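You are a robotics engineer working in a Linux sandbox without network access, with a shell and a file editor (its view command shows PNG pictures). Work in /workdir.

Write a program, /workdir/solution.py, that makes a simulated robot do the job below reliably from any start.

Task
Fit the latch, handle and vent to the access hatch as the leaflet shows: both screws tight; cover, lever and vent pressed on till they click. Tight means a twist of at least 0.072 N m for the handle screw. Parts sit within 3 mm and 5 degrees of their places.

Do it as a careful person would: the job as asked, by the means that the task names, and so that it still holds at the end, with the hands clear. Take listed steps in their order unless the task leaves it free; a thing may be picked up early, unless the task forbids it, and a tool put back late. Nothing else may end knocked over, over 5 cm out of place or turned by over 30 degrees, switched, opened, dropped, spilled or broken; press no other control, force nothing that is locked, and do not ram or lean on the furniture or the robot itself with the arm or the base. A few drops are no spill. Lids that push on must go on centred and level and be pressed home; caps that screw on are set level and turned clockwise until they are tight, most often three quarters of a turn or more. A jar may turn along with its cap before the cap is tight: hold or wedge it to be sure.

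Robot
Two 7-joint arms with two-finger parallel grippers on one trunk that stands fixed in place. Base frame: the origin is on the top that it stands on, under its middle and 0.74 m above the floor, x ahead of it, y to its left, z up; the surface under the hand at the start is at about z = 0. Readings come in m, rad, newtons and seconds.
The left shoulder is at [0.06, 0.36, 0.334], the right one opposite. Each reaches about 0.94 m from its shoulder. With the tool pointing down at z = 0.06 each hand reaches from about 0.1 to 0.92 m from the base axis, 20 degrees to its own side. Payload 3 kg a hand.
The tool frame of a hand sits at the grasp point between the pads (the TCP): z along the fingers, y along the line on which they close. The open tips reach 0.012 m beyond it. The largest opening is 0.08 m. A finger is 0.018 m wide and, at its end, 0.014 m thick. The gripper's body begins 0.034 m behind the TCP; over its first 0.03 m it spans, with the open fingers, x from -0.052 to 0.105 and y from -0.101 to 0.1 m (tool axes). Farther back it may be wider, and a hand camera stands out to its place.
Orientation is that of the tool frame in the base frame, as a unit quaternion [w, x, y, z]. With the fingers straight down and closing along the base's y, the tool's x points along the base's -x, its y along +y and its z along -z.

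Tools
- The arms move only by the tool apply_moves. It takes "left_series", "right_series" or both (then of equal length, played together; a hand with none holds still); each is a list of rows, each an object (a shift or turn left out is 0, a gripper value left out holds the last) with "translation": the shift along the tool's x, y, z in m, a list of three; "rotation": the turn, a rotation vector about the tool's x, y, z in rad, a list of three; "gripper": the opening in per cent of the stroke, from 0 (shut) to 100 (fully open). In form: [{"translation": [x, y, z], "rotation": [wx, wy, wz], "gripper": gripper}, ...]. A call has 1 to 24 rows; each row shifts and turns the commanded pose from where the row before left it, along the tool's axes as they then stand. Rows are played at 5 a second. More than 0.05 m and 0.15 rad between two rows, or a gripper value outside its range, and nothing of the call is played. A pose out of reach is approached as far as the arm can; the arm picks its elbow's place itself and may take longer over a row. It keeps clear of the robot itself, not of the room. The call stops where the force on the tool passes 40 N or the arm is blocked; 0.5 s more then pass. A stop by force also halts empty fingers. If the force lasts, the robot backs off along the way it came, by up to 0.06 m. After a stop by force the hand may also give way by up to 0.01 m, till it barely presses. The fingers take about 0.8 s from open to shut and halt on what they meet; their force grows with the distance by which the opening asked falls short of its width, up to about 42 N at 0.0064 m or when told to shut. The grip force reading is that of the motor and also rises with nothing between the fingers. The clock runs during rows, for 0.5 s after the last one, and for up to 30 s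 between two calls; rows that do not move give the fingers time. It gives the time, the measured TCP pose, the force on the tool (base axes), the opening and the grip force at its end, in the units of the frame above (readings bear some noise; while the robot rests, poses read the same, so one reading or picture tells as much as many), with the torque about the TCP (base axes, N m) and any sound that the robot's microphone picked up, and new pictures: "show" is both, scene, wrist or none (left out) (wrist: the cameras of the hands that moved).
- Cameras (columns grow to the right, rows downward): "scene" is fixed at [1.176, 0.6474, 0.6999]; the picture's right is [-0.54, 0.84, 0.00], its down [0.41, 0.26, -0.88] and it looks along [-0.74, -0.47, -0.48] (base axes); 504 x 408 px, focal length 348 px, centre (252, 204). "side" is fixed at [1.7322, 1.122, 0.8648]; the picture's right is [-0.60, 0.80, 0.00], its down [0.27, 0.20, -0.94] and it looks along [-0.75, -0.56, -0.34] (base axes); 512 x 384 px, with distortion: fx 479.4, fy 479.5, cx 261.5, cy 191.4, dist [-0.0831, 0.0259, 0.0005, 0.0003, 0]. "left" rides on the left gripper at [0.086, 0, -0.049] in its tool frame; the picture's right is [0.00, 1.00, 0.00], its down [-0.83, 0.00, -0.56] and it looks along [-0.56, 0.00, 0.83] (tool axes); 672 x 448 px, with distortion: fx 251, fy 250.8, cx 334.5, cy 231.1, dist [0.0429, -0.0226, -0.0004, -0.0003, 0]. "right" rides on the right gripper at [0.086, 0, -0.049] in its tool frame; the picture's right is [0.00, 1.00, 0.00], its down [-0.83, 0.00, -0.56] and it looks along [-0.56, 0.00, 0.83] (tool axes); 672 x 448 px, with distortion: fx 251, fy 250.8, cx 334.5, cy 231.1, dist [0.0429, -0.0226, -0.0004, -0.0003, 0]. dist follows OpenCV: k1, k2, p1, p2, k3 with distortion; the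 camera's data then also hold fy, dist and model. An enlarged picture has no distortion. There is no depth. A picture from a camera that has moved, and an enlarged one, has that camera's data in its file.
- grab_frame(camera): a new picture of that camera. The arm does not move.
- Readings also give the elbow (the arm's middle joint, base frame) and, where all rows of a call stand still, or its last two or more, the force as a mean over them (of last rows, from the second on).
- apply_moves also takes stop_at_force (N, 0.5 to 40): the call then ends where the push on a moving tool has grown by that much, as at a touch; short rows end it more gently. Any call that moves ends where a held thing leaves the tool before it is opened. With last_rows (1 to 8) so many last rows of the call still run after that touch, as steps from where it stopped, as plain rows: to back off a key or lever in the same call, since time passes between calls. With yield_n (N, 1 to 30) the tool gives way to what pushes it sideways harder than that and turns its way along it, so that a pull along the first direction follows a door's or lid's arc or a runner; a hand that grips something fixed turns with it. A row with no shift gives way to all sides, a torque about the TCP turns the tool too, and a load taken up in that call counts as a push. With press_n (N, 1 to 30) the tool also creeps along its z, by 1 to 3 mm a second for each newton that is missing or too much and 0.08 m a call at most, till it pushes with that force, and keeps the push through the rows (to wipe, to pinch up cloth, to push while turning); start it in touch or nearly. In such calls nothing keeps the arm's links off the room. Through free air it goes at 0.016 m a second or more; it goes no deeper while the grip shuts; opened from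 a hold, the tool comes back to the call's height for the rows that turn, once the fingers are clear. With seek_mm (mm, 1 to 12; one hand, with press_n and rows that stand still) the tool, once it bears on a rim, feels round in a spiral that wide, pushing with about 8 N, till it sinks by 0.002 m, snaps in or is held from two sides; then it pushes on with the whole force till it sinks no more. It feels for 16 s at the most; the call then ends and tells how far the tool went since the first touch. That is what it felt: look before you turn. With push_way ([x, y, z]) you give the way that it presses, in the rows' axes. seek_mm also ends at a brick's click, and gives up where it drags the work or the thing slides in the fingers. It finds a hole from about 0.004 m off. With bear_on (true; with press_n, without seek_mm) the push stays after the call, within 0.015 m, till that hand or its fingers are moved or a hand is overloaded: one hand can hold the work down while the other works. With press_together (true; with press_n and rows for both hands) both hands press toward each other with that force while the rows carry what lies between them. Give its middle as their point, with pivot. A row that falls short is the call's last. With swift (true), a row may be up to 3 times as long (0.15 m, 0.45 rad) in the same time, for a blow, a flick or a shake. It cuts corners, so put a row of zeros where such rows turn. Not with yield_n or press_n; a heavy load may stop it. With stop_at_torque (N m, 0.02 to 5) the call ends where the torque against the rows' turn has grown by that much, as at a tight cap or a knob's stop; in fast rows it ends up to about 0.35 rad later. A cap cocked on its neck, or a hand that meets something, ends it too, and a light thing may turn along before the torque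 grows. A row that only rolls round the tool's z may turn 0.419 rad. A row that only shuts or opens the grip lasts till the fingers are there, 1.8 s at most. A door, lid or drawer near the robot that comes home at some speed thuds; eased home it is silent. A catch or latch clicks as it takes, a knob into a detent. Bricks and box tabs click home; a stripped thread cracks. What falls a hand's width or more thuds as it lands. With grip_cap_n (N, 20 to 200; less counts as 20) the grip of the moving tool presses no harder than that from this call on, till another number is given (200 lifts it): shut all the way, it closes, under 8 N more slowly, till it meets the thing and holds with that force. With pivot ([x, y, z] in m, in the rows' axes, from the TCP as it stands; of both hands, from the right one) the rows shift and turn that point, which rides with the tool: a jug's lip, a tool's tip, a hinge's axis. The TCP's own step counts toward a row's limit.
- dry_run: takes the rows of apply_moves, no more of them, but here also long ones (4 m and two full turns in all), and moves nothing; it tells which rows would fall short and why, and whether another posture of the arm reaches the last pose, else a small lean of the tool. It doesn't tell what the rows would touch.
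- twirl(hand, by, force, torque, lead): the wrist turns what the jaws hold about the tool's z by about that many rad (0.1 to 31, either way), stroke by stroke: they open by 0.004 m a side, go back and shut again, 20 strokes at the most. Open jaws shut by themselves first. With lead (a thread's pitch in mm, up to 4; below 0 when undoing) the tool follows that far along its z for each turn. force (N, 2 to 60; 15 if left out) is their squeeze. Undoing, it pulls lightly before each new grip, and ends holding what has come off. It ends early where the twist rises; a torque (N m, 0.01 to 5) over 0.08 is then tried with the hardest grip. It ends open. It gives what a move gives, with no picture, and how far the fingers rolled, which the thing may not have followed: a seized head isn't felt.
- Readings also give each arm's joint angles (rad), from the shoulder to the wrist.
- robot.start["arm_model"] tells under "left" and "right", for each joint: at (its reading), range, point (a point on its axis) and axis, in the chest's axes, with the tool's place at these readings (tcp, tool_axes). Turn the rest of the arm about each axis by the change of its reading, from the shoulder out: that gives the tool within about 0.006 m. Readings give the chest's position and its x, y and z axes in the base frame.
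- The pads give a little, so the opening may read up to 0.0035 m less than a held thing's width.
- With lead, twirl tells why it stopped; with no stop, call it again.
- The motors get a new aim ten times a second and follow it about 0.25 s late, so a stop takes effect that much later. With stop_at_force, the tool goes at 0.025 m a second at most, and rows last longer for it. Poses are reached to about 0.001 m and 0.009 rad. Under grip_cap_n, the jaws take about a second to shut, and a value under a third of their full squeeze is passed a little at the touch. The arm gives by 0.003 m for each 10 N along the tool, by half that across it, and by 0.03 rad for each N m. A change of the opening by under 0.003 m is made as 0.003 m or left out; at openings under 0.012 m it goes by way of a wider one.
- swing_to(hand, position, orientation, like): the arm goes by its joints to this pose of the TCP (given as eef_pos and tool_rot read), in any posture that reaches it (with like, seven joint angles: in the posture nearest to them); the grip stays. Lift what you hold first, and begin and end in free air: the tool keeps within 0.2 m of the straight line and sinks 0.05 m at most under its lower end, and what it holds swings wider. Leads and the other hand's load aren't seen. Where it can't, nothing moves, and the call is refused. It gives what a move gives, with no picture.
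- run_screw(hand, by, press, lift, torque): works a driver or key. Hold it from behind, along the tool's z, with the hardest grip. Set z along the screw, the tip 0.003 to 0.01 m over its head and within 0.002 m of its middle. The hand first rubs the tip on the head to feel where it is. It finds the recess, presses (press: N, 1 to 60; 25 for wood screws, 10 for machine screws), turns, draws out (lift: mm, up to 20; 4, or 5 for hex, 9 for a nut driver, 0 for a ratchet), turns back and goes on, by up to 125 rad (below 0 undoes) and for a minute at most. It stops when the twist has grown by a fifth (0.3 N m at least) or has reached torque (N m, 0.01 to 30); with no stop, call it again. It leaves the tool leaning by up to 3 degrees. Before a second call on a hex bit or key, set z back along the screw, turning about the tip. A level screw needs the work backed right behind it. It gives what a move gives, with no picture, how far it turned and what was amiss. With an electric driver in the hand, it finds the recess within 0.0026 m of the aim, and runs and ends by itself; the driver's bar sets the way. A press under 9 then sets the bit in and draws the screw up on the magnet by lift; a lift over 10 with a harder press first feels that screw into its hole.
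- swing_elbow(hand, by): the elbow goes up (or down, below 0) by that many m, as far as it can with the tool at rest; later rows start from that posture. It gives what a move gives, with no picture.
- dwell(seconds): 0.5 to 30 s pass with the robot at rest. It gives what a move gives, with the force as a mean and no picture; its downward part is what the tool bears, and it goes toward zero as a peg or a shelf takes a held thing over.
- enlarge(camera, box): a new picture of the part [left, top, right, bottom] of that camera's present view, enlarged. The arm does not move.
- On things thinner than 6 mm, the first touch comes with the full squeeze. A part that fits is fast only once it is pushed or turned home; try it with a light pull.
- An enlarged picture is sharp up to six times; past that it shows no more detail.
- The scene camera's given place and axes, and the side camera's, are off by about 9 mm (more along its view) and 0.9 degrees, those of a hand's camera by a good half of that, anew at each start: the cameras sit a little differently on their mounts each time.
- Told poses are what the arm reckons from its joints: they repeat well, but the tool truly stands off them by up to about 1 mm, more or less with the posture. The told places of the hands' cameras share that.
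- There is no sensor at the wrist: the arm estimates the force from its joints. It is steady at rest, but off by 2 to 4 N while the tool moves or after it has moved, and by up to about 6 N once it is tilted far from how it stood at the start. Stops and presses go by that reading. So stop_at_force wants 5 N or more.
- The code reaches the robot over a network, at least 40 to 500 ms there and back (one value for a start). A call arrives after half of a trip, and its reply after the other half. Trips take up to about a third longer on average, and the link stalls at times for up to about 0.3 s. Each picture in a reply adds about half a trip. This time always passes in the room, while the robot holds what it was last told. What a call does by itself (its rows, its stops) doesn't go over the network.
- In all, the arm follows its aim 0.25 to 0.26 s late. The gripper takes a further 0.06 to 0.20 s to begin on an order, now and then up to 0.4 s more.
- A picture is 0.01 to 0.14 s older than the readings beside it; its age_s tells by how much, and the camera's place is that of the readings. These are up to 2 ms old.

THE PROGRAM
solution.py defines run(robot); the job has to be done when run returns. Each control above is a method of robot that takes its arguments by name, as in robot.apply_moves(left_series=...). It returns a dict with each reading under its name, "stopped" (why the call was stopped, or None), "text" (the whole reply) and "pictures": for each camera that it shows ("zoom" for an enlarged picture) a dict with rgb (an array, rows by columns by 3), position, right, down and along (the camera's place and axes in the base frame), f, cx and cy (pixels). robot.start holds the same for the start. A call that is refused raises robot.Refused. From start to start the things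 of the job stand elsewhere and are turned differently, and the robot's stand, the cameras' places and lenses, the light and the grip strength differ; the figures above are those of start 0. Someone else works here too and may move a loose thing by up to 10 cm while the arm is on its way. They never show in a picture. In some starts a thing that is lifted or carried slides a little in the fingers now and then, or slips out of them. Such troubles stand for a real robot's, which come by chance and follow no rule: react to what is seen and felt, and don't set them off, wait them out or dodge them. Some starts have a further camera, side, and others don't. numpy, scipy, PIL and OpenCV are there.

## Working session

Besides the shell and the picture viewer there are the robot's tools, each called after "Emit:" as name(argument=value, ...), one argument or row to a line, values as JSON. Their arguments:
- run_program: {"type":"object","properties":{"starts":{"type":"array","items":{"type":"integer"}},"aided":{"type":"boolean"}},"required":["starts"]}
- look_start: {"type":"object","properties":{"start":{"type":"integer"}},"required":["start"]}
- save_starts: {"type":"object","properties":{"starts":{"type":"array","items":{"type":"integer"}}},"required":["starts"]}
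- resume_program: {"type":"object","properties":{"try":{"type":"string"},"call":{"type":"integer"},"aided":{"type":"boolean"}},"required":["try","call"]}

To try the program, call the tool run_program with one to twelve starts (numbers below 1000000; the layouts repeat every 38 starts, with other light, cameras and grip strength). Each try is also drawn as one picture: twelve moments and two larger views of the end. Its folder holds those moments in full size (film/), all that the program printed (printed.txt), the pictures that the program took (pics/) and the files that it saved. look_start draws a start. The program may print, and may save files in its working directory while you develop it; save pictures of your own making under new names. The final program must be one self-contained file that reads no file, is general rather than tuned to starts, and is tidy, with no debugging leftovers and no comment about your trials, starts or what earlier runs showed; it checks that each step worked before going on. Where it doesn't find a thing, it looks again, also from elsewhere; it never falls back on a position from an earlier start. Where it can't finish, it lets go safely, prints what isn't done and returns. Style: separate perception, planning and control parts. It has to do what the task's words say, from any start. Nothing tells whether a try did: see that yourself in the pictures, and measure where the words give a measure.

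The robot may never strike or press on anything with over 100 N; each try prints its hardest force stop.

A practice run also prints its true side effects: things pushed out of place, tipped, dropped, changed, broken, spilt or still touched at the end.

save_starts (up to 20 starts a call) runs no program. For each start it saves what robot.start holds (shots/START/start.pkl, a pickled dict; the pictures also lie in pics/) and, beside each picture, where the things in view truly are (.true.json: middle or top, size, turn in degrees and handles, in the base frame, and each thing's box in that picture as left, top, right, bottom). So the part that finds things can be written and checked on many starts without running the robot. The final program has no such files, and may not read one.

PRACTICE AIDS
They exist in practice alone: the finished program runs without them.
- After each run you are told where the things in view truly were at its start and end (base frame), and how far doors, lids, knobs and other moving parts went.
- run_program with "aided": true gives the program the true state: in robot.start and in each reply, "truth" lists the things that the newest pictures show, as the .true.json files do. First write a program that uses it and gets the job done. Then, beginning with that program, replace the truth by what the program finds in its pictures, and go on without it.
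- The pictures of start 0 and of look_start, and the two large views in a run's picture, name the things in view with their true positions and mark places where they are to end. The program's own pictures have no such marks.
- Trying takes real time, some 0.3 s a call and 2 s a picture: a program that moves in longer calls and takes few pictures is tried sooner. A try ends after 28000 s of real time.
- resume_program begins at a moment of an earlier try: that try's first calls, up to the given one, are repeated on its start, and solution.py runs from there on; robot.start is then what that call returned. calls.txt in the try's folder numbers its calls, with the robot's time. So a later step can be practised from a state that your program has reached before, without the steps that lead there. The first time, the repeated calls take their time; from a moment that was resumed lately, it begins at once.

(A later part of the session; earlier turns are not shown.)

```bash
cd /workdir; cat src/f_choices.py src/f_moves.py
```

```text
# ======================================================================================
# Planning: views and grasps
# ======================================================================================

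def downward(yaw, pitch=0.0):
    """The tool pointing down with its camera facing along yaw; pitch turns the camera downward."""
    return rotations(EZ, yaw) @ rotations(EY, pitch) @ np.diag([-1.0, 1.0, -1.0])


def cheapest(space, now, options, count=1, limit=12):
    """Of options (cost, poses), so many of the best that the arm can reach, as (cost, poses, posture)."""
    found = []
    for cost, poses in sorted(options, key=lambda option: option[0]):
        if len(found) >= limit or len(found) >= count and cost >= found[count - 1][0]:
            break
        posture, strain = space.best_posture(now, *poses)
        if posture is not None:
            found = sorted([*found, (cost + strain, poses, posture)], key=lambda option: option[0])
    return found[:count]


def plan_views(hand, points, distance, slant, earlier=(), azimuth=None, without=()):
    """Tool poses that show the points well, and from another side than earlier eyes did."""
    space, solids, middle = hand.space(), hand.world.solids(without), points.mean(0)
    offset = place_of(hand.TOLD_MOUNT)
    options = []
    for around, lean, scale in itertools.product(np.arange(16) * math.pi / 8, (0, -14 * DEG, 14 * DEG), (1, 1.4, 1.9)):
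        way = bearing(around, slant + lean)
        eye = middle + way * distance * scale
        cost = 5 * hidden(points, eye, solids).mean() + abs(lean) + 1.5 * (scale - 1)
        cost += sum(4 * max(0.0, 0.8 - angle_between(way, other - middle)) for other in earlier)
        cost += 0 if azimuth is None else 2 * abs(wrap(around - azimuth))
        rotation = downward(around + math.pi, max(0.0, 26 * DEG - slant - lean) + min(0.0, 45 * DEG - slant - lean))
        pose = frame(eye - rotation @ offset, rotation)
        if hand.load is not None:
            cost += 8 * pose[2, 3] + 30 * max(0.0, hand.world.overhang(place_of(pose)) + 0.06)
        options.append((cost + 0.2 * difference(pose, hand.pose)[1], [pose]))
    free = space.gaps([poses[0] for _, poses in options]) > Space.FREE + 5 * MM
    return cheapest(space, hand.joints, itertools.compress(options, free), 4)


def plan_rest(hand):
    """A pose high over the arm's own foot, out of the other arm's way."""
    side = np.sign(hand.arm.shoulder[1])
    return frame(hand.arm.shoulder + (0.27, 0.14 * side, 0.17), downward(0.5 * side))


class Grasps:
    """Ways to hold a part: tool poses in its frame, the points pinched, the widths there and costs."""

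    TIP = 12 * MM

    def __init__(self, rows):
        self.poses, self.points, self.widths, self.costs = (np.array(column) for column in zip(*rows))

    @classmethod
    def in_use(cls, hand):
        return cls([(inverse(hand.load[1]), np.zeros(3), hand.opening + 1 * MM, 0.0)])


@functools.lru_cache(maxsize=None)
def grasps_of(kind):
    """All the ways to hold a kind of part in which only the pads touch it."""
    rows, own = [], Solids(kind.shape.solids)
    for rank, (point, axis, width, past) in enumerate(kind.pinches):
        spots = [(0, depth) for depth in np.linspace(3 * MM, Grasps.TIP - past, 7 if past < 9 * MM else 1)]
        spots += [(side * 4.5 * MM, depth * MM) for side in (-1, 1) for depth in (5, 8.4) if 0 < past < 9 * MM]
        poses, costs = [], []
        for sign, angle, (across, depth) in itertools.product((1, -1), np.arange(48) * 7.5 * DEG, spots):
            rotation = rotations(axis, angle) @ axes_from(np.cross(axis, EY if axis[0] == 1 else EX), sign * axis)
            shallow = (depth - 3 * MM) / max(Grasps.TIP - past - 3 * MM, 1 * MM)
            poses.append(frame(point - rotation @ (across, 0, depth), rotation))
            costs.append(0.15 * rank + 0.8 * shallow ** 2 + 40 * abs(across))
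        gaps = own.gaps(hand_solids(round(width / MM + 3)), poses)
        clear = (gaps[:, 4:].min(1) > 1 * MM) & (gaps[:, :4].min(1) > 0.8 * MM)
        rows += [(poses[i], point, width, costs[i]) for i in np.nonzero(clear)[0]]
    return Grasps(rows)


Reach = collections.namedtuple("Reach", "cost grasp held opening tool out over is_nudged")


class Access:
    """The ways in which a hand can get at a part that is at some pose, to take it or to leave it there.

    Empty, the hand comes from "out" or goes there; with the part it passes through "over".
    The part travels the given way for its last stretch. With a nudge, a turn about the vertical
    and a shift toward one finger, the hand stands off by so much and the closing fingers move the part.
    """

    def __init__(self, hand, kind, pose, play, without=(), way=-0.03 * EZ, grasps=None, wanted=True, nudge=(0, 0)):
        self.hand, self.kind, self.pose, self.way, self.without = hand, kind, pose, way, without
        self.grasps = grasps = grasps or grasps_of(kind)
        self.part, self.solved, self.is_nudged = Solids(kind.shape.placed(pose)), {}, any(nudge)
        copies = pose @ np.array(kind.symmetries)
        upward = np.einsum("ci,gij->gcj", copies[:, 2, :3], grasps.poses[:, :3, :3])
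        lean, roll = np.arccos(-upward[..., 2].clip(-1, 1)), np.arcsin(np.abs(upward[..., 1]).clip(0, 1))
        most_roll = 8 * DEG if kind.is_round and len(grasps.costs) > 1 else 40 * DEG
        possible = (lean < 62 * DEG) & (roll < most_roll) & np.reshape(wanted, (-1, 1))
        self.grasp, self.copy = np.nonzero(possible)
        self.costs = 0.6 * (lean[possible] / (30 * DEG)) ** 2 + 2 * roll[possible]
        self.tools = copies[self.copy] @ grasps.poses[self.grasp]
        room = play + 2 * abs(nudge[1]) + min(2 * kind.radius, 0.06) * math.sin(abs(nudge[0]))
        self.openings = np.minimum(grasps.widths[self.grasp] + room, hand.FULL_OPENING)
        if self.is_nudged:
            points = np.einsum("nij,nj->ni", copies[self.copy, :3, :3], grasps.points[self.grasp]) + copies[self.copy, :3, 3]
            self.tools[:, :3, 3] -= points
            self.tools = turn(EZ, nudge[0]) @ self.tools
            self.tools[:, :3, 3] += points + unit(self.tools[:, :3, 1] * (1, 1, 0)) * nudge[1]
        self.obstacles = hand.world.obstacles(hand.side, without)
        for opening in set(self.openings):
            these = np.nonzero(self.openings == opening)[0]
            self.costs[these] += self.tightness(opening, self.tools[these])
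        self.priors = np.full(len(grasps.costs), np.inf)
        np.minimum.at(self.priors, self.grasp, self.costs)
        self.usable = self.priors < np.inf

    def tightness(self, opening, tools):
        fingers = hand_solids(round(opening / MM))
        gaps = self.obstacles.gaps(fingers, tools, 8 * MM, 0.0) - Space.BODY_MARGIN
        tips, body = gaps[:, :4].min(1), gaps[:, 4:].min(1)
        free = (tips > 0.5 * MM) & (body > 0)
        if self.is_nudged and free.any():
            free[free] = self.part.gaps(fingers, tools[free], 2 * MM).min(1) > 1.5 * MM
        return np.where(free, 0.4 * np.maximum(1 - tips / (2 * MM), 0) + 0.5 * np.maximum(1 - body / (6 * MM), 0), np.inf)

    def way_out(self, space, tool):
        """The poses by which the empty hand gets clear: straight up, or first back along the fingers."""
        for back in (0, 0.025, 0.045, 0.08):
            turning = tool @ shift(z=-back)
            poses = [blend(tool, turning, share) for share in np.linspace(0, 1, 7)[1:-1]]
            poses += [moved(turning, EZ * height) for height in np.arange(0, 0.25, 0.01)]
            gaps = np.minimum(space.hand_gaps(poses), self.part.gaps(space.hand, poses).min(1))
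            free = np.nonzero(np.minimum(gaps, space.hand.lowest(poses) - Space.CLUTTER)[8:] > Space.FREE + 4 * MM)[0]
            if len(free) and gaps[:8 + free[0]].min() > 0:
                return [turning, poses[8 + free[0]]] if back else [poses[8 + free[0]]]
        return None

    def way_over(self, space, tool):
        """The poses by which the hand gets clear with the part. It may brush what the part lay against."""
        start = moved(tool, -self.way)
        upright = self.way[2] < 0
        for back in (0, 0.025, 0.045, 0.08) if upright else (0,):
            lifted = tool if back else start
            turning = moved(lifted, EZ * 3 * MM) @ shift(z=-back) if back else start
            over = space.lifted(turning)
            if over is not None:
                poses = [blend(a, b, share) for a, b in ((tool, turning), (turning, over)) for share in np.arange(1, 9) / 8]
                brushing = self.obstacles.gaps(space.carried, [tool, *poses]).min(1)
                if space.hand_gaps(poses).min() > -0.5 * MM and brushing.min() > min(brushing[0], 0) - 2 * MM:
                    return [turning, over]
        return None

    def reach(self, row):
        hand, index, tool = self.hand, self.grasp[row], self.tools[row]
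        empty = Space(hand.world, hand.arm, self.openings[row], None, self.without)
        held = inverse(self.kind.symmetries[self.copy[row]] @ self.grasps.poses[index])
        loaded = Space(hand.world, hand.arm, self.grasps.widths[index], (self.kind, held), self.without)
        if self.is_nudged:
            before, after = (self.obstacles.gaps(loaded.carried, [pose]).min() for pose in (self.pose @ inverse(held), tool))
            if after < min(before, 0) - 1.5 * MM:
                return None
        if not len(empty.postures(tool)[0]):
            return None
        out = self.way_out(empty, tool)
        over = out and self.way_over(loaded, tool)
        if not over:
            return None
        cost = self.costs[row] + empty.best_posture(hand.joints, *out[::-1], tool, *over)[1]
        return Reach(cost, index, held, self.openings[row], tool, out, over, self.is_nudged) if cost < np.inf else None

    def solve(self, index):
        """The best reach with one of the grasps, or None."""
        if index not in self.solved:
            rows, best = np.nonzero((self.grasp == index) & (self.costs < np.inf))[0], None
            priors = self.costs[rows] + [0.3 * difference(self.tools[row], self.hand.pose)[1] for row in rows]
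            for prior, row in sorted(zip(priors, rows)):
                if best is not None and prior >= best.cost:
                    break
                reach = self.reach(row)
                best = reach if best is None or reach and reach.cost < best.cost else best
            self.solved[index] = best
        return self.solved[index]


class Choice:
    """Accesses to several places as one. Each comes with the cost of choosing it."""

    def __init__(self, options):
        self.options, self.grasps = options, options[0][1].grasps
        self.priors = np.min([cost + access.priors for cost, access in options], 0)
        self.usable = self.priors < np.inf

    def solve(self, index):
        reaches = [reach._replace(cost=reach.cost + cost) for cost, access in self.options
                   if access.usable[index] and (reach := access.solve(index))]
        return min(reaches, key=lambda reach: reach.cost, default=None)


def best_transfer(*accesses, patience=40):
    """The cost and the reaches of the best grasp that serves at all the places, or None."""
    grasps = accesses[0].grasps
    priors = grasps.costs + sum(access.priors for access in accesses)
    best, found = None, 0
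    for _ in range(patience):
        index = np.argmin(priors)
        if priors[index] == np.inf or best is not None and (priors[index] > best[0] - 0.5 or found > 5):
            break
        reaches = list(itertools.takewhile(bool, (access.solve(index) for access in accesses)))
        alike = np.einsum("gij,ij->g", grasps.poses[:, :3, :3], grasps.poses[index, :3, :3]) > 2.9
        priors[alike] += 0.05 if len(reaches) == len(accesses) else 0.7
        priors[index] = np.inf
        if len(reaches) == len(accesses):
            found += 1
            cost = grasps.costs[index] + sum(reach.cost for reach in reaches)
            best = (cost, *reaches) if best is None or cost < best[0] else best
    return best


# ======================================================================================
# Planning: getting a part from where it lies to its seat
# ======================================================================================

# How far above its place a part may be let go where the fingertips would touch first.
RAISES = (0, 1 * MM, 2.5 * MM)


def nudges(kind):
    """The nudges that the part will follow, the smallest first."""
    most = {SCREW: 45, LEVER: 15}.get(kind, 0 if kind.is_round else 30)
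    shifts = [0] if kind is SPINDLE else [0, -12 * MM, 12 * MM, -24 * MM, 24 * MM]
    pairs = itertools.product(np.arange(-most, most + 1, 15) * DEG, shifts)
    return sorted(pairs, key=lambda nudge: abs(nudge[0]) + 25 * abs(nudge[1]))


def sources(hand, part, without=()):
    """The accesses to a loose part that leave room for the hand, the plainest first."""
    for nudge in nudges(part.kind):
        for play in (8 * MM,) if any(nudge) else (8 * MM, 4 * MM):
            access = Access(hand, part.kind, part.pose, play, [part, *without], nudge=nudge)
            if access.usable.any():
                yield access


def release_pose(world, part):
    return world.hatch.pose @ moved(part.seat.home, part.seat.short)


def seated_like(world, part, pose):
    """The pose of the part at its seat that is most like the given one."""
    return min((world.hatch.pose @ part.seat.home @ copy for copy in part.kind.symmetries),
               key=lambda home: difference(home, pose)[1])


def misfit(world, part, pose):
    """How far a part at that pose is beside its way into the seat, how far short of home, and by what angle."""
    home, way = seated_like(world, part, pose), world.hatch.pose[:3, :3] @ unit(part.seat.way)
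    offset = apply(pose, part.kind.middle) - apply(home, part.kind.middle)
    angle = angle_between(pose[:3, 2], home[:3, 2]) if part.kind.is_round else difference(pose, home)[1]
    return np.linalg.norm(np.cross(offset, way)), -offset @ way, angle


def may_be_at_seat(world, part):
    if part.pose is None:
        seat = place_of(world.hatch.pose @ part.seat.home)
        return part.last_place is None or np.linalg.norm((part.last_place - seat)[:2]) < 0.06
    aside, out, angle = misfit(world, part, part.pose)
    return aside < 6 * MM and -6 * MM < out < 0.04 and angle < 20 * DEG


def is_on_spindle(world, pose):
    return np.linalg.norm((place_of(pose) - place_of(world.hatch.pose @ SPINDLE_AXIS))[:2]) < 8 * MM and pose[2, 2] > 0.9


def drooping_like(world, pose):
    """The pose near the given one in which the lever rests on the spindle before it is pressed on."""
    quarters = round(yaw_of(inverse(world.hatch.pose) @ pose) / (90 * DEG))
    return world.hatch.pose @ SPINDLE_AXIS @ flat(0, 0, 71 * MM, quarters * 90 * DEG) @ turn(EY, 6 * DEG)


def has_shifted(kind, before, after, tolerance):
    return np.linalg.norm(apply(before, kind.corners) - apply(after, kind.corners), axis=1).max() > tolerance


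def anchor_of(world, part):
    """The thing that shows best where the part's seat is."""
    kind = {SCREW: PLATE, COVER: PLATE, LEVER: COVER}.get(part.kind)
    return next((other for other in world.parts if other.kind is kind), world.hatch)


def shows_enough(hand, kind, grasps):
    """With which grasps the hand's camera can tell where a part is. A screw must point past its own head."""
    if kind is not SCREW:
        return True
    cosines = unit(grasps.poses[:, :3] @ hand.TOLD_MOUNT[:, 3])[:, 2]
    return (cosines < math.cos(13 * DEG)) & (cosines > math.cos(65 * DEG)) & (grasps.widths < 15 * MM)


def holds_neck(poses):
    """Whether tools at these poses in the lever's frame hold it so near its axis that they can press it on."""
    return np.hypot(poses[..., 0, 3], poses[..., 1, 3]) < 9 * MM


def seat_accesses(hand, part, without=(), grasps=None, raised=0.0):
    """The accesses to a part's seat, with their costs. The lever can also wait there for a better grip."""
    grasps, world = grasps or grasps_of(part.kind), hand.world
    pose, way = moved(release_pose(world, part), EZ * raised), world.hatch.pose[:3, :3] @ part.seat.way
    options = [(0, 0, shows_enough(hand, part.kind, grasps))]
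    if part.kind is LEVER:
        waiting = [(4, 0, ~holds_neck(grasps.poses))] + [(7, yaw, True) for yaw in (90, 180, 270)]
        is_waiting = part.pose is not None and is_on_spindle(world, part.pose)
        options = [(0, 0, holds_neck(grasps.poses))] + [(cost + 10 * is_waiting, *rest) for cost, *rest in waiting]
    return [(cost, Access(hand, part.kind, pose @ turn(EZ, yaw * DEG), 5 * MM, [part, *without], way, grasps, wanted))
            for cost, yaw, wanted in options]


def plan_delivery(hand, part):
    """The reach by which the part that the hand holds gets to its seat."""
    for raised in RAISES:
        transfer = best_transfer(Choice(seat_accesses(hand, part, (), Grasps.in_use(hand), raised)))
        if transfer:
            return transfer[1]
    return None


def plan_leaving(hand, part, pose, way=-0.03 * EZ):
    """The cost and the reach by which the part that the hand holds gets to a pose."""
    for raised in RAISES:
        transfer = best_transfer(Access(hand, part.kind, moved(pose, EZ * raised), 5 * MM, [part], way, Grasps.in_use(hand)))
        if transfer:
            return transfer[0] + 400 * raised, transfer[1]
    return None


def stopovers(world, part):
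    """Poses in which the part can wait on the hatch's top, clear of its holes and of what is on it."""
    kind, others = part.kind, Solids(world.solids([part, world.hatch]))
    own = Solids(kind.shape.solids)
    spots = ((-40, -42), (45, 50), (-62, -48), (65, 52)) if kind.radius < 0.05 else ((-25, -45), (30, 45), (0, 0))
    for (x, y), up, step in itertools.product(spots, kind.ups, range(1 if kind in (VENT, CASSETTE) else 12)):
        yaw = 150 * DEG * step
        pose = world.hatch.pose @ kind.lying(up, x * MM, y * MM, yaw, HATCH_TOP + 0.5 * MM)
        corners = apply(inverse(world.hatch.pose) @ pose, kind.corners)[:, :2]
        if np.all(np.abs(corners) < (0.135, 0.105)) and others.gaps(own, [pose]).min() > 8 * MM:
            yield pose


def parking_places(world, part, keep_out):
    """Poses on the bench, with room around them and away from the solids that are to be kept clear."""
    kind = part.kind
    grid = apply(world.bench, [(x, y, 0) for x in np.arange(-0.08, 0.55, 0.015) for y in np.arange(-0.06, 0.25, 0.015)])
    low = Solids(world.solids([part]) + keep_out).distances(grid + 10 * MM * EZ).min(1) - kind.radius
    high = Solids(world.solids([part]) + keep_out).distances(grid + 70 * MM * EZ).min(1) - kind.radius
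    room = np.min([low, 0.6 * high, 0.02 - 1.5 * (world.overhang(grid) + kind.radius)], 0)
    up = max(kind.ups, key=lambda up: up @ (part.pose[2, :3] if part.pose is not None else EZ))
    for rank in range(5):
        best = np.argmax(room)
        if room[best] > 3 * MM:
            for step in range(1 if kind in (VENT, CASSETTE) else 8):
                yield rank, kind.lying(up, *grid[best, :2], yaw_of(world.bench) + 135 * DEG * step, 0.5 * MM)
        room[np.linalg.norm(grid - grid[best], axis=1) < 0.04] = -1


def as_held(hand, pose):
    """The pose in which the held part is when the fingers come straight down at the place of another pose."""
    kind, held = hand.load
    tool = frame((0, 0, Grasps.TIP), downward(yaw_of(pose)))
    lowest = min(apply(tool @ held, kind.corners)[:, 2].min(), 0)
    offset = apply(pose, kind.middle) - apply(tool @ held, kind.middle)
    return moved(tool @ held, (*offset[:2], apply(pose, kind.corners)[:, 2].min() + 1 * MM - lowest))


def rank_stopovers(hand, part, seat):
    """The stopovers with the cost of getting on from there.

    Those from which the part can go straight to its seat come first, then those that lie most like them.
    """
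    onward = [Access(hand, part.kind, pose, 8 * MM, [part], wanted=seat.usable) for pose in stopovers(hand.world, part)]
    good = []
    for access in sorted(onward, key=lambda access: np.min(seat.grasps.costs + access.priors + seat.priors))[:16]:
        transfer = best_transfer(access, seat, patience=8)
        good += [(transfer[0], access.pose)] if transfer else []
    ups = [pose[2, :3] for _, pose in good] or [EZ]
    rest = [(20 + 10 * min(angle_between(access.pose[2, :3], up) for up in ups), access.pose) for access in onward]
    return sorted(good + rest, key=lambda place: round(place[0], 1))


def plan_putting(hand, part, places, source=None):
    """The reaches at the source (if the part is not held yet) and at the best of the places (cost, pose)."""
    best, found = (np.inf,), 0
    for cost, pose in places:
        if cost + 1 > best[0] or found >= 4:
            break
        if source is None:
            transfer = plan_leaving(hand, part, pose)
        else:
            transfer = best_transfer(source, Access(hand, part.kind, pose, 5 * MM, [part], wanted=source.usable),
                                     patience=8)
        if transfer:
            best, found = min(best, (cost + transfer[0], *transfer[1:]), key=lambda option: option[0]), found + 1
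    return best[1:]


def plan_fetch(hand, part, places, seat=None):
    """The reach by which to take a part so that it can go to its seat, or else to one of places()."""
    for source in itertools.islice(sources(hand, part), 6):
        direct = seat and best_transfer(source, seat)
        if direct:
            return direct[1]
        reaches = best_transfer(source) and plan_putting(hand, part, places(), source)
        if reaches:
            return reaches[0]
    return None


def some_reaches(accesses, count=40):
    """Reaches with the hand turned in many different ways."""
    found = []
    for access in itertools.islice(accesses, 8):
        costs = access.costs + access.grasps.costs[access.grasp]
        while costs.min() < np.inf and len(found) < count:
            row = np.argmin(costs)
            found += filter(None, [access.reach(row)])
            costs[np.einsum("nij,ij->n", access.tools[:, :3, :3], access.tools[row, :3, :3]) > 2.97] = np.inf
    return found


def swept_by(reach, kind):
    """The solids of hand and part along a reach."""
    hand = hand_shape(reach.opening)
    return ([solid for pose in (reach.tool, *reach.out) for solid in hand.placed(pose)]
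            + [solid for pose in (reach.tool, *reach.over) for solid in kind.shape.placed(pose @ reach.held)])


def blockers_of(solids, things):
    """The things that are in the way of the solids."""
    return [thing for thing in things
            if Solids(solids).gaps(Solids(thing.kind.shape.solids), [thing.pose]).min() < 2.5 * MM]


# ======================================================================================
# Planning: moving the hatch
# ======================================================================================

def hatch_solids(world):
    """The hatch with all that is in or on it, in its own frame."""
    riders = [solid for part in world.riders() for solid in part.kind.shape.placed(inverse(world.hatch.pose) @ part.pose)]
    return HATCH.shape.solids + riders


def leaves_seats_free(world, hatches):
    """For which of the hatch's poses the hand has room at all the seats that are still empty."""
    room, free = Solids(SURROUNDINGS.placed(world.bench) + world.solids([world.hatch, *world.parts])), True
    for part in (part for part in world.parts if not part.fitted and part.kind in (LATCH, COVER, VENT)):
        if part.kind is LATCH:
            tools = [frame((-0.062, 0.17, 0.035), downward(yaw)) for yaw in (90 * DEG, -90 * DEG)]
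        else:
            tools = [frame((*part.seat.home[:2, 3], 0.065), downward(yaw * DEG)) for yaw in (0, 90, 180, 270)]
        gaps = [room.gaps(hand_solids(30 if part.kind is LATCH else 70), hatches @ tool, 0.02, 0.0).min(1) for tool in tools]
        free &= np.sum(np.array(gaps) > 8 * MM, 0) >= (2 if part.kind is COVER else 1)
    return free


def hatch_path(start, goal):
    distance, angle = difference(start, goal)
    count = max(2, math.ceil(distance / 0.02 + angle / (10 * DEG)))
    return np.array([blend(start, goal, share) for share in np.linspace(0, 1, count + 1)])


def plan_drag(hand, path, without=()):
    """How the hand can drag the hatch furthest along the path: its poses, the wall's width and the posture."""
    world, best = hand.world, None
    for (point, yaw, width), flip in itertools.product(HATCH_WALLS, (0, math.pi)):
        space = Space(world, hand.arm, width + 8 * MM, None, [world.hatch, *world.riders(), *without])
        grasp = frame(point, downward(yaw + flip))
        tools = path @ grasp
        lift = EZ * 45 * MM
        riders = hatch_solids(world)[len(HATCH.shape.solids):]
        if riders and Solids(riders).gaps(space.hand, [grasp]).min() < 3 * MM:
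            continue
        free = np.minimum(space.hand_gaps(tools), space.hand_gaps([moved(tool, lift) for tool in tools])) > 5 * MM
        count = len(tools) if free.all() else int(np.argmin(free))
        while count > 1:
            posture, cost = space.best_posture(hand.joints, moved(tools[0], lift), *tools[:count],
                                               moved(tools[count - 1], lift))
            if posture is not None:
                best = min(best or (np.inf,), (cost - 10 * count, tools[:count], width, posture), key=lambda o: o[0])
                break
            count -= 1 + count // 5
    return best and best[1:]


def plan_hatch_move(hand, wishes=()):
    """A path for the hatch to where its seats are free and it keeps out of one of the wishes (lists of solids).

    Also gives the loose parts that have to go first, and the solids that they have to stay away from.
    """
    world, start = hand.world, hand.world.hatch.pose
    own, movable = Solids(hatch_solids(world)), [world.hatch, *world.parts]
    fixed = Solids(SURROUNDINGS.placed(world.bench)[1:] + world.solids(movable))
    steps = np.arange(-9, 10) * 15 * MM
    moves = np.array(list(itertools.product(steps, steps, np.arange(-11, 12) * 15 * DEG)))
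    goals = np.array([flat(*(start[:3, 3] + (x, y, 0)), yaw_of(start) + yaw) for x, y, yaw in moves])
    costs = np.hypot(moves[:, 0], moves[:, 1]) + 0.1 * np.abs(moves[:, 2])
    corners = apply(inverse(world.bench), np.einsum("nij,cj->nci", goals[:, :3, :3], HATCH.corners[:8]) + goals[:, None, :3, 3])
    keep = np.nonzero(np.all(corners[..., :2] < world.BENCH_TOP[1], (1, 2)) & (costs > 0))[0]
    keep = keep[fixed.gaps(Solids(HATCH.shape.solids[:1]), goals[keep], 0.01).min(1) > 4 * MM]
    keep = keep[leaves_seats_free(world, goals[keep])]
    if wishes:
        keep = keep[np.any([Solids(wish).gaps(own, goals[keep], 0.01, 0.0).min(1) > 8 * MM for wish in wishes], 0)]
    loose, options = [part for part in world.loose() if part not in world.riders()], []
    for index in keep[np.argsort(costs[keep])][:300]:
        path = hatch_path(start, goals[index])
        gaps = fixed.gaps(own, path, 0.01).min(1)
        if gaps.min() > min(gaps[0] - 1 * MM, 3 * MM):
            in_the_way = []
            for part in loose:
                gaps = Solids(part.kind.shape.placed(part.pose)).gaps(own, path, 0.01).min(1)
                in_the_way += [part] * bool(gaps.min() < min(gaps[0] - 1 * MM, 6 * MM))
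            options.append((costs[index] + 0.07 * len(in_the_way), path, in_the_way))
    for _, path, in_the_way in sorted(options, key=lambda option: option[0])[:40]:
        done = 1
        while done < len(path) and (drag := plan_drag(hand, path[done - 1:], in_the_way)):
            done += len(drag[0]) - 1
        if done == len(path):
            yield path, in_the_way, [solid for pose in path for solid in HATCH.shape.placed(pose)[:1]]
```

```bash
cd /workdir; cat src/g_control.py src/h_sight.py
```

```text
# ======================================================================================
# Control: one arm with its gripper and camera
# ======================================================================================

class Hand:
    FULL_OPENING = 0.08
    TOLD_MOUNT = frame((0.086, 0, -0.049), axes_from((-0.5623, 0, 0.8269), (-0.8269, 0, -0.5623)))

    def __init__(self, robot, side, world):
        self.robot, self.side, self.world = robot, side, world
        self.arm = Arm(robot.start, side)
        self.load = None
        self.read(robot.start)
        self.aim = self.pose
        self.mount, self.camera_shifts = np.eye(4), []
        self.lens = self.picture_of(robot.start["pictures"][side])

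    def read(self, reply):
        w, x, y, z = reply[f"{self.side}_tool_rot"]
        self.pose = frame(reply[f"{self.side}_eef_pos"], Rotation.from_quat([x, y, z, w]).as_matrix())
        self.joints = np.array(reply[f"{self.side}_joint angles"])
        self.opening = reply[f"{self.side}_finger_gap"]
        self.force = np.array(reply[f"{self.side}_wrist_force"])
        self.world.sounds += reply.get("heard") or ""
        centres = self.arm.spheres(self.arm.links(self.joints[None]))[0]
        self.world.arms[self.side] = ([(True, frame(c), np.full(3, r + 0.02)) for c, r in zip(centres, self.arm.radii)]
                                      + [(False, self.pose @ shift(0.025, 0, -0.08), np.array([0.11, 0.13, 0.12]))])
        return reply

    def space(self, opening=None, without=()):
        return Space(self.world, self.arm, self.opening if opening is None else opening, self.load, without)

    def go(self, pose, *onward, posture=None, without=()):
        """Swings through free air to the pose, in a posture from which it can glide through the onward ones."""
        if posture is None:
            posture = self.space(without=without).best_posture(self.joints, pose, *onward)[0]
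        route = None if posture is None else self.space().route(self.joints, posture)
        if route is None:
            raise Unreachable("there is no free way for the arm")
        for joints in route[:-1]:
            self.swing(self.arm.forward(joints), joints)
        self.swing(pose, route[-1])

    def go_to_any(self, options):
        """Goes to the start of the first of the options (cost, poses, posture) that it can get to."""
        for _, poses, posture in options:
            with contextlib.suppress(Unreachable):
                self.go(poses[0], posture=posture)
                return poses
        raise Unreachable("the arm can't reach the place")

    def swing(self, pose, joints, halvings=1):
        """Goes by the joints. A swing that is refused is split, and in the end made along straight lines."""
        x, y, z, w = Rotation.from_matrix(pose[:3, :3]).as_quat()
        try:
            self.settle(pose, self.read(self.robot.swing_to(hand=self.side, position=pose[:3, 3].tolist(),
                                                            orientation=[w, x, y, z], like=joints.tolist())))
        except self.robot.Refused:
            between = np.linspace(self.joints, joints, 7)[1:-1]
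            if halvings:
                self.swing(self.arm.forward(between[2]), between[2], halvings - 1)
                self.swing(pose, joints, halvings - 1)
            else:
                self.glide(*map(self.arm.forward, between), pose, step=20 * MM)
        if self.aim is not pose and difference(self.aim, pose)[0] > 0.1 * MM:
            raise Unreachable("the arm did not get to where it was sent")

    def settle(self, wanted, reply):
        """Keeps track of the pose that the motors aim at, and of whether the load is still there."""
        distance, angle = difference(self.pose, wanted)
        give = 8 * MM + 0.4 * MM * np.linalg.norm(self.force)
        self.aim = self.pose if reply["stopped"] or distance > give or angle > 0.1 else wanted
        if self.load is not None and (self.opening < 1 * MM or "left the" in (reply["stopped"] or "")):
            name, self.load = self.load[0].name, None
            raise Trouble(f"the {name} slipped out of the fingers")

    def play(self, rows, **options):
        return self.read(self.robot.apply_moves(**{f"{self.side}_series": rows}, **options))

    def glide(self, *poses, step=15 * MM, **options):
        """Moves along straight lines through the poses, by at most a step per row. Tells how far short it ended."""
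        path = [self.aim]
        for pose in poses:
            distance, angle = difference(path[-1], pose)
            count = max(1, math.ceil(max(distance / step, angle / min(8 * step, 0.14))))
            path += [blend(path[-1], pose, (i + 1) / count) for i in range(count)]
        for first in range(0, len(path) - 1, 24):
            part = path[first:first + 25]
            steps = [inverse(a) @ b for a, b in zip(part, part[1:])]
            reply = self.play([{"translation": s[:3, 3].tolist(), "rotation": vector_of(s[:3, :3]).tolist()}
                               for s in steps], **options)
            self.settle(part[-1], reply)
            if self.aim is not part[-1]:
                break
        return difference(self.pose, poses[-1])[0]

    def feel_along(self, *poses, force=8, step=4 * MM):
        """Glides till it meets something. A stop that does not come again at the same place was no touch."""
        poses, before = list(poses), np.inf
        while True:
            short = self.glide(poses[0], step=step, stop_at_force=force)
            if short < 1.5 * MM and len(poses) > 1:
                poses, before = poses[1:], np.inf
            elif short < 1.5 * MM or before - short < 2 * MM:
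                return difference(self.pose, poses[-1])[0]
            else:
                before = short
                self.glide(blend(self.pose, poses[0], -3 * MM / short))

    def get_clear(self):
        """Lifts the hand into free air."""
        lifted = self.space().lifted(self.aim)
        if lifted is not None and difference(lifted, self.aim)[0] > 1 * MM:
            self.glide(lifted, step=8 * MM)

    def set_opening(self, opening):
        if abs(opening - self.opening) > 1.5 * MM:
            self.play([{"gripper": float(np.clip(100 * opening / self.FULL_OPENING, 0, 100))}])

    def open_wide(self, *places):
        """Takes the empty fingers out of the camera's view, if there is room for that here and at the places."""
        has_room = self.load is None and self.space(self.FULL_OPENING).gaps([self.pose, *places]).min() > 8 * MM
        if has_room:
            self.set_opening(self.FULL_OPENING)
        return has_room

    def grip(self, force):
        self.play([{"gripper": 0}], grip_cap_n=force)

    def zoom(self, points, margin=0.0, is_of_load=False):
        """An enlarged picture of the part of the view that holds the points."""
        pixels, depth = self.lens.project(np.array(points), self.pose @ self.TOLD_MOUNT @ self.mount)
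        low, high = np.clip([pixels.min(0), pixels.max(0)], 0, self.lens.size)
        half = (high - low) / 2 + margin * self.lens.focal / depth.min()
        half = self.lens.size / 2 * np.clip((2 * half / self.lens.size).max(), 1 / 6, 1)
        middle = np.clip((low + high) / 2, half, self.lens.size - half)
        reply = self.robot.enlarge(camera=self.side, box=[*(middle - half).tolist(), *(middle + half).tolist()])
        picture = self.picture_of(reply["pictures"]["zoom"])
        self.pose = picture.told @ inverse(self.TOLD_MOUNT)
        picture.in_the_way = hand_shape(self.opening).placed(self.pose)[:9]
        if self.load is not None and not is_of_load:
            picture.in_the_way += self.load[0].shape.placed(self.pose @ self.load[1])
        return picture

    def wide_picture(self):
        return self.picture_of(self.robot.grab_frame(camera=self.side)["pictures"][self.side])

    def picture_of(self, data):
        """The camera's told places stand off the tool's readings by a steady shift, which is taken out."""
        self.camera_shifts.append(data["position"] - place_of(self.pose @ self.TOLD_MOUNT))
        return Picture({**data, "position": data["position"] - np.median(self.camera_shifts, 0)}, self.mount)


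# ======================================================================================
# Control: looking
# ======================================================================================

def look_for_bench(hands):
    """Raises both hands, looks across the bench from there, and gives its rough pose."""
    for hand in hands:
        hand.glide(frame((*hand.pose[:2, 3], 0.46), hand.pose[:3, :3]), step=45 * MM)
    found = [(0.0, None)]
    for aside in (0, 25 * DEG, -25 * DEG, 55 * DEG, -55 * DEG):
        for hand in hands:
            place = place_of(plan_rest(hand))
            yaw = math.atan2(-place[1], 0.5 - place[0]) - aside * np.sign(place[1])
            hand.go(frame(place, downward(yaw, 5 * DEG)))
            picture = hand.wide_picture()
            found += [find_bench(picture, near) for _, near in sorted(yellow_places(picture), key=lambda b: -b[0])[:3]]
        score, bench = max(found, key=lambda item: item[0])
        if aside and score > 0.14:
            return bench
    raise Trouble("the bench with the driver was not found")


def level_points(pose, xs, ys, z):
    return apply(pose, [(x, y, z) for x in xs for y in ys])


class Sight:
    """Moves the camera of a hand about and keeps the world up to date with what it shows."""

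    PATCH = np.array([[-0.2, -0.11], [0.59, 0.31]])
    TILES = ((-0.06, 0.18), (0.19, 0.18), (0.44, 0.18), (0.44, -0.01), (0.19, -0.01), (-0.06, -0.01))
    # The merit of a fit that is believed where a thing is expected, and of one that ends a search.
    SURE, PLAIN = 0.55, 0.7

    def __init__(self, hand):
        self.hand, self.world = hand, hand.world

    def views(self, points, distance, slant, count=1, earlier=(), without=(), margin=12 * MM, azimuth=None):
        """Pictures of the points from so many sides."""
        pictures = []
        self.hand.open_wide()
        for _ in range(count):
            eyes = [place_of(picture.pose) for picture in (*earlier, *pictures)]
            self.hand.go_to_any(plan_views(self.hand, points, distance, slant, eyes, azimuth, without))
            pictures.append(self.hand.zoom(points, margin))
        return pictures

    def match(self, thing, pictures, poses, pose_spread, reach, restarts=0, pivot=None):
        shape = PLATE_IN_RECESS if thing.kind is PLATE and thing.fitted else thing.kind.shape
        return best_fit(pictures, shape, poses, pose_spread, reach, self.world.solids([thing]), restarts, pivot)

    # The whole bench

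    def tile_view(self, x, y, earlier):
        """A picture of one tile of the bench. A later one makes a point of what the earlier ones missed."""
        points = level_points(self.world.bench, x + np.linspace(-0.125, 0.125, 9), y + np.linspace(-0.095, 0.095, 7), 4 * MM)
        fixed = self.world.solids(self.world.parts)
        points = points[Solids(fixed + SURROUNDINGS.placed(self.world.bench)).distances(points).min(-1) > 0]
        if len(points) < 4:
            return []
        missed = [points[hidden(points, place_of(picture.pose), fixed)] for picture in earlier]
        try:
            return self.views(np.vstack([points] + 3 * missed), 0.33, (20 if earlier else 12) * DEG, 1, earlier)
        except Unreachable:
            return []

    def scan(self, earlier=None):
        """One more picture of each tile, added to its earlier ones."""
        return [before + self.tile_view(*tile, before) for tile, before in zip(self.TILES, earlier or [[]] * 6)]

    def survey(self):
        """Finds the hatch, the error of the camera's mount, the exact place of the holders, and the parts."""
        world, spindle = self.world, next(part for part in self.world.parts if part.kind is SPINDLE)
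        tiles = self.scan()
        world.hatch.pose = find_hatch(sum(tiles, []), world.bench, self.PATCH, world.shapes()).pose
        tiles = self.scan(tiles)
        far = sum(tiles, [])
        fit = calibrate(far, self.views(self.recess_points(), 0.16, 35 * DEG, 3), self.hand.mount, world.hatch.pose, [])
        if fit.score < 0.6:
            raise Trouble("the hatch was not found")
        world.hatch.pose = fit.pose
        world.bench = refine_bench(far, world.bench, [(HATCH.shape, fit.pose)]).pose
        world.driver.pose, spindle.pose = world.bench @ DRIVER_IN_HOLDER, world.bench @ SPINDLE_IN_HOLDER
        world.is_surveyed = True
        self.list_parts(far)

    def list_parts(self, pictures):
        """Finds the parts whose places are not known, the plainest first."""
        order = (VENT, COVER, PLATE, LATCH, CASSETTE, LEVER, SPINDLE, SCREW)
        for part in sorted((part for part in self.world.parts if part.pose is None), key=lambda p: order.index(p.kind)):
            fits = self.candidates(part, pictures, self.PATCH, False)
            part.pose = fits[0].pose if fits and fits[0].merit > 0.4 else None

    def review(self):
        """Looks over the whole bench again, for things that are no longer where they were."""
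        pictures = sum(self.scan(self.scan()), [])
        for part in self.world.loose():
            fit = self.match(part, pictures, [part.pose], LYING_SPREAD, 3 * MM)
            if fit.score < 0.35 and part.kind is not SPINDLE:
                part.pose = None
        self.list_parts(pictures)

    # The hatch

    def recess_points(self):
        return level_points(self.world.hatch.pose @ SPINDLE_AXIS, (-0.035, 0.035), (-0.035, 0.057), HATCH_TOP)

    def locate_hatch(self):
        """Checks the hatch's pose from above, and searches for it where it has gone."""
        world, hatch = self.world, self.world.hatch
        top = level_points(hatch.pose, (-0.125, 0.125), (-0.095, 0.095), HATCH_TOP)
        pictures = self.views(top, 0.3 if self.hand.load is None else 0.2, 20 * DEG, 2, margin=0.06)
        fit = self.match(hatch, pictures, [hatch.pose], spread(4, 4, 0, 0, 0, 2), 6 * MM, 8)
        for attempt in range(3):
            if fit.score > 0.75:
                break
            pictures += sum(self.scan(), []) if attempt else []
            pose = find_hatch(pictures, world.bench, self.PATCH, world.shapes([hatch, *world.parts])).pose
            blockers = world.solids([hatch, *world.parts]) + [
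                solid for part in world.riders() for solid in part.kind.shape.placed(pose @ inverse(hatch.pose) @ part.pose)]
            fit = best_fit(pictures, HATCH.shape, [pose, hatch.pose], spread(4, 4, 0, 0, 0, 2), 6 * MM, blockers, 6)
        if fit.score < 0.55:
            raise Trouble("the hatch was not found")
        world.move_hatch(fit.pose)

    def refit_hatch(self, pictures, near, anchor=None):
        """Corrects the hatch's pose by what close pictures show around a place, of it or of a part on it."""
        hatch = self.world.hatch
        anchor = anchor or hatch
        fit = self.match(anchor, pictures, [anchor.pose], spread(1.5, 1.5, 0, 0, 0, 0.3), 3 * MM, 6, frame(near))
        if fit.count > 20:
            if fit.score < 0.5:
                raise Trouble(f"the {anchor.name} is not where it was")
            self.world.move_hatch(fit.pose @ inverse(anchor.pose) @ hatch.pose)

    # Loose parts

    def candidates(self, part, pictures, patch, thorough):
        world = self.world
        solids = Solids(world.solids([part]))

        def is_free(height):
            return lambda places: solids.distances(places + (height + 4 * MM) * EZ).min(-1) > 3 * MM

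        def on_hatch(places):
            inside = is_inside(False, np.array([0.125, 0.095, 1]), apply(inverse(world.hatch.pose), places))
            return inside & is_free(HATCH_TOP)(places)

        levels = [(0.0, (lambda places: np.ones(len(places), bool)) if part.kind is LEVER else is_free(0.0))]
        if part.taken_from is not None:
            levels.append((HATCH_TOP, on_hatch))
        return search_part(part.kind, pictures, world.bench, patch, world.shapes([part]), levels, thorough)

    def confirm(self, part, pose):
        """Looks closely at a place where the part may be, and gives the best fit there."""
        kind, part.pose = part.kind, pose
        is_standing = kind is SPINDLE and abs(pose[2, 2]) > 0.9
        pictures = self.views(apply(pose, kind.corners), 0.14 + kind.radius, 28 * DEG, 2, without=[part])
        rests = [] if kind is LEVER or is_standing else resting_like(self.world, kind, pose)
        fits = [self.match(part, pictures, rests, LYING_SPREAD, 4 * MM, 3)] if rests else []
        if kind is LEVER and is_on_spindle(self.world, pose):
            rests = [drooping_like(self.world, pose)]
            fits = [self.match(part, pictures, rests, DROOPING_SPREAD, 3 * MM, 4, rests[0])]
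            fits[0].merit += 0.1
        if not fits or fits[0].merit < self.PLAIN:
            fits.append(self.match(part, pictures, [pose], STANDING_SPREAD if is_standing else 0.6 * PROPPED_SPREAD,
                                   4 * MM, 8))
            fits[-1].merit -= 0.08 * bool(rests)
        part.pose = None
        return max(fits, key=lambda fit: fit.merit)

    def search(self, part, pictures, patch):
        """Looks closely at the likeliest places that pictures of a patch show, and gives the fits there."""
        tried = []
        for thorough in (False, True):
            for fit in self.candidates(part, pictures, patch, thorough)[:3]:
                if fit.merit > 0.4 and all(has_shifted(part.kind, fit.pose, pose, 6 * MM) for pose in tried):
                    tried.append(fit.pose)
                    with contextlib.suppress(Unreachable):
                        yield self.confirm(part, fit.pose)
                    part.pose = None

    def locate(self, part):
        """Finds a part: where it was, else around there, else anywhere on the bench."""
        world, best = self.world, None
        if part.pose is not None:
            part.last_place = part.middle if part.last_place is None else part.last_place
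            best = self.confirm(part, part.pose)
            if best.merit > self.SURE:
                part.pose, part.last_place = best.pose, None
                return
        for wide in (False, True, True)[part.last_place is None:]:
            if wide:
                self.locate_hatch()
                pictures, patch = sum(self.scan(self.scan()), []), self.PATCH
            else:
                x, y, _ = apply(inverse(world.bench), part.last_place)
                patch = np.clip([(x - 0.13, y - 0.13), (x + 0.13, y + 0.13)], *self.PATCH)
                pictures = self.views(level_points(world.bench, *np.linspace(*patch, 6).T, 0.02), 0.3, 18 * DEG, 3)
            for fit in self.search(part, pictures, patch):
                best = fit if best is None or fit.merit > best.merit else best
                if best.merit > self.PLAIN:
                    break
            if best is not None and best.merit > (self.SURE if wide else self.PLAIN):
                part.pose, part.last_place = best.pose, None
                return
        raise Trouble(f"the {part.name} was not found")

    def glance(self, thing, pose_spread, least=0.45):
        """Corrects a thing's pose by one picture from where the hand is. Tells False if it is seen to be gone."""
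        picture = self.hand.zoom(apply(thing.pose, thing.kind.corners), 8 * MM)
        fit = self.match(thing, [picture], [thing.pose], pose_spread, 3 * MM, 2)
        if abs(fit.state[2]) > 1.5 * MM:
            fit = self.match(thing, [picture], [thing.pose], pose_spread * (3, 3, 1, 1, 1, 1), 3 * MM, 2)
        if fit.share > 0.3 and fit.score > least:
            thing.pose = fit.pose
        return fit.share <= 0.3 or fit.score > least

    # What the hand holds

    def measure_load(self, thing, guesses=()):
        """Measures how a thing sits between the fingers."""
        hand, (kind, held) = self.hand, self.hand.load
        picture = hand.zoom(apply(hand.pose @ held, kind.corners), 10 * MM, is_of_load=True)
        poses = [hand.pose @ guess for guess in (held, *guesses)]
        if kind is SCREW:
            fit = fit_held_screw(picture, poses, hand.pose[:3, 1], self.world.solids())
        else:
            fit = self.match(thing, [picture], poses, NUDGED_SPREAD if guesses else HELD_SPREAD[kind], 2.5 * MM, 4, hand.pose)
            if fit.score < 0.7:
                slid = self.match(thing, [picture], poses, SLID_SPREAD, 6 * MM, 24, hand.pose)
                fit = slid if slid.score > fit.score + 0.1 else fit
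        if fit.score < 0.4:
            raise Trouble(f"the {thing.name} does not sit in the fingers as it should")
        hand.load = kind, inverse(hand.pose) @ fit.pose

    # What has been fitted

    def inspect(self, part):
        """Looks at a part that was left at its seat. Gives its pose there, or None if it is not there."""
        world, kind = self.world, part.kind
        guess = world.hatch.pose @ part.seat.home if part.pose is None else part.pose
        home = seated_like(world, part, guess)
        points = apply(home, kind.corners)
        points = points[points[:, 2] > 0.05] if kind is not LATCH else points[kind.corners[:, 1] > 0.05]
        azimuths = [yaw_of(home) + turned * DEG for turned in (60, 120)] if kind is LATCH else [None, None]
        tall = [] if kind is not SCREW else [other for other in world.parts if other.kind is SPINDLE]
        ignored = [thing for thing in (world.hatch, *world.riders())[kind is LATCH:] if thing not in tall]
        pictures = []
        for azimuth in azimuths:
            pictures += self.views(points, 0.13 + kind.radius, (45 if kind is LATCH else 32) * DEG, 1, pictures,
                                   ignored, 25 * MM, azimuth)
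        before, part.pose = part.pose, home
        try:
            self.refit_hatch(pictures, points.mean(0), world.hatch if kind is COVER else anchor_of(world, part))
        finally:
            home, part.pose = part.pose, before
        fits = fits_at_seat(kind, pictures, home, guess, world.solids([part, world.hatch] if kind is CASSETTE else [part]))
        fits = [fit for fit in fits if misfit(world, part, fit.pose)[1] > -2.2 * MM]
        return max(fits, key=lambda fit: fit.merit).pose if fits else None
```

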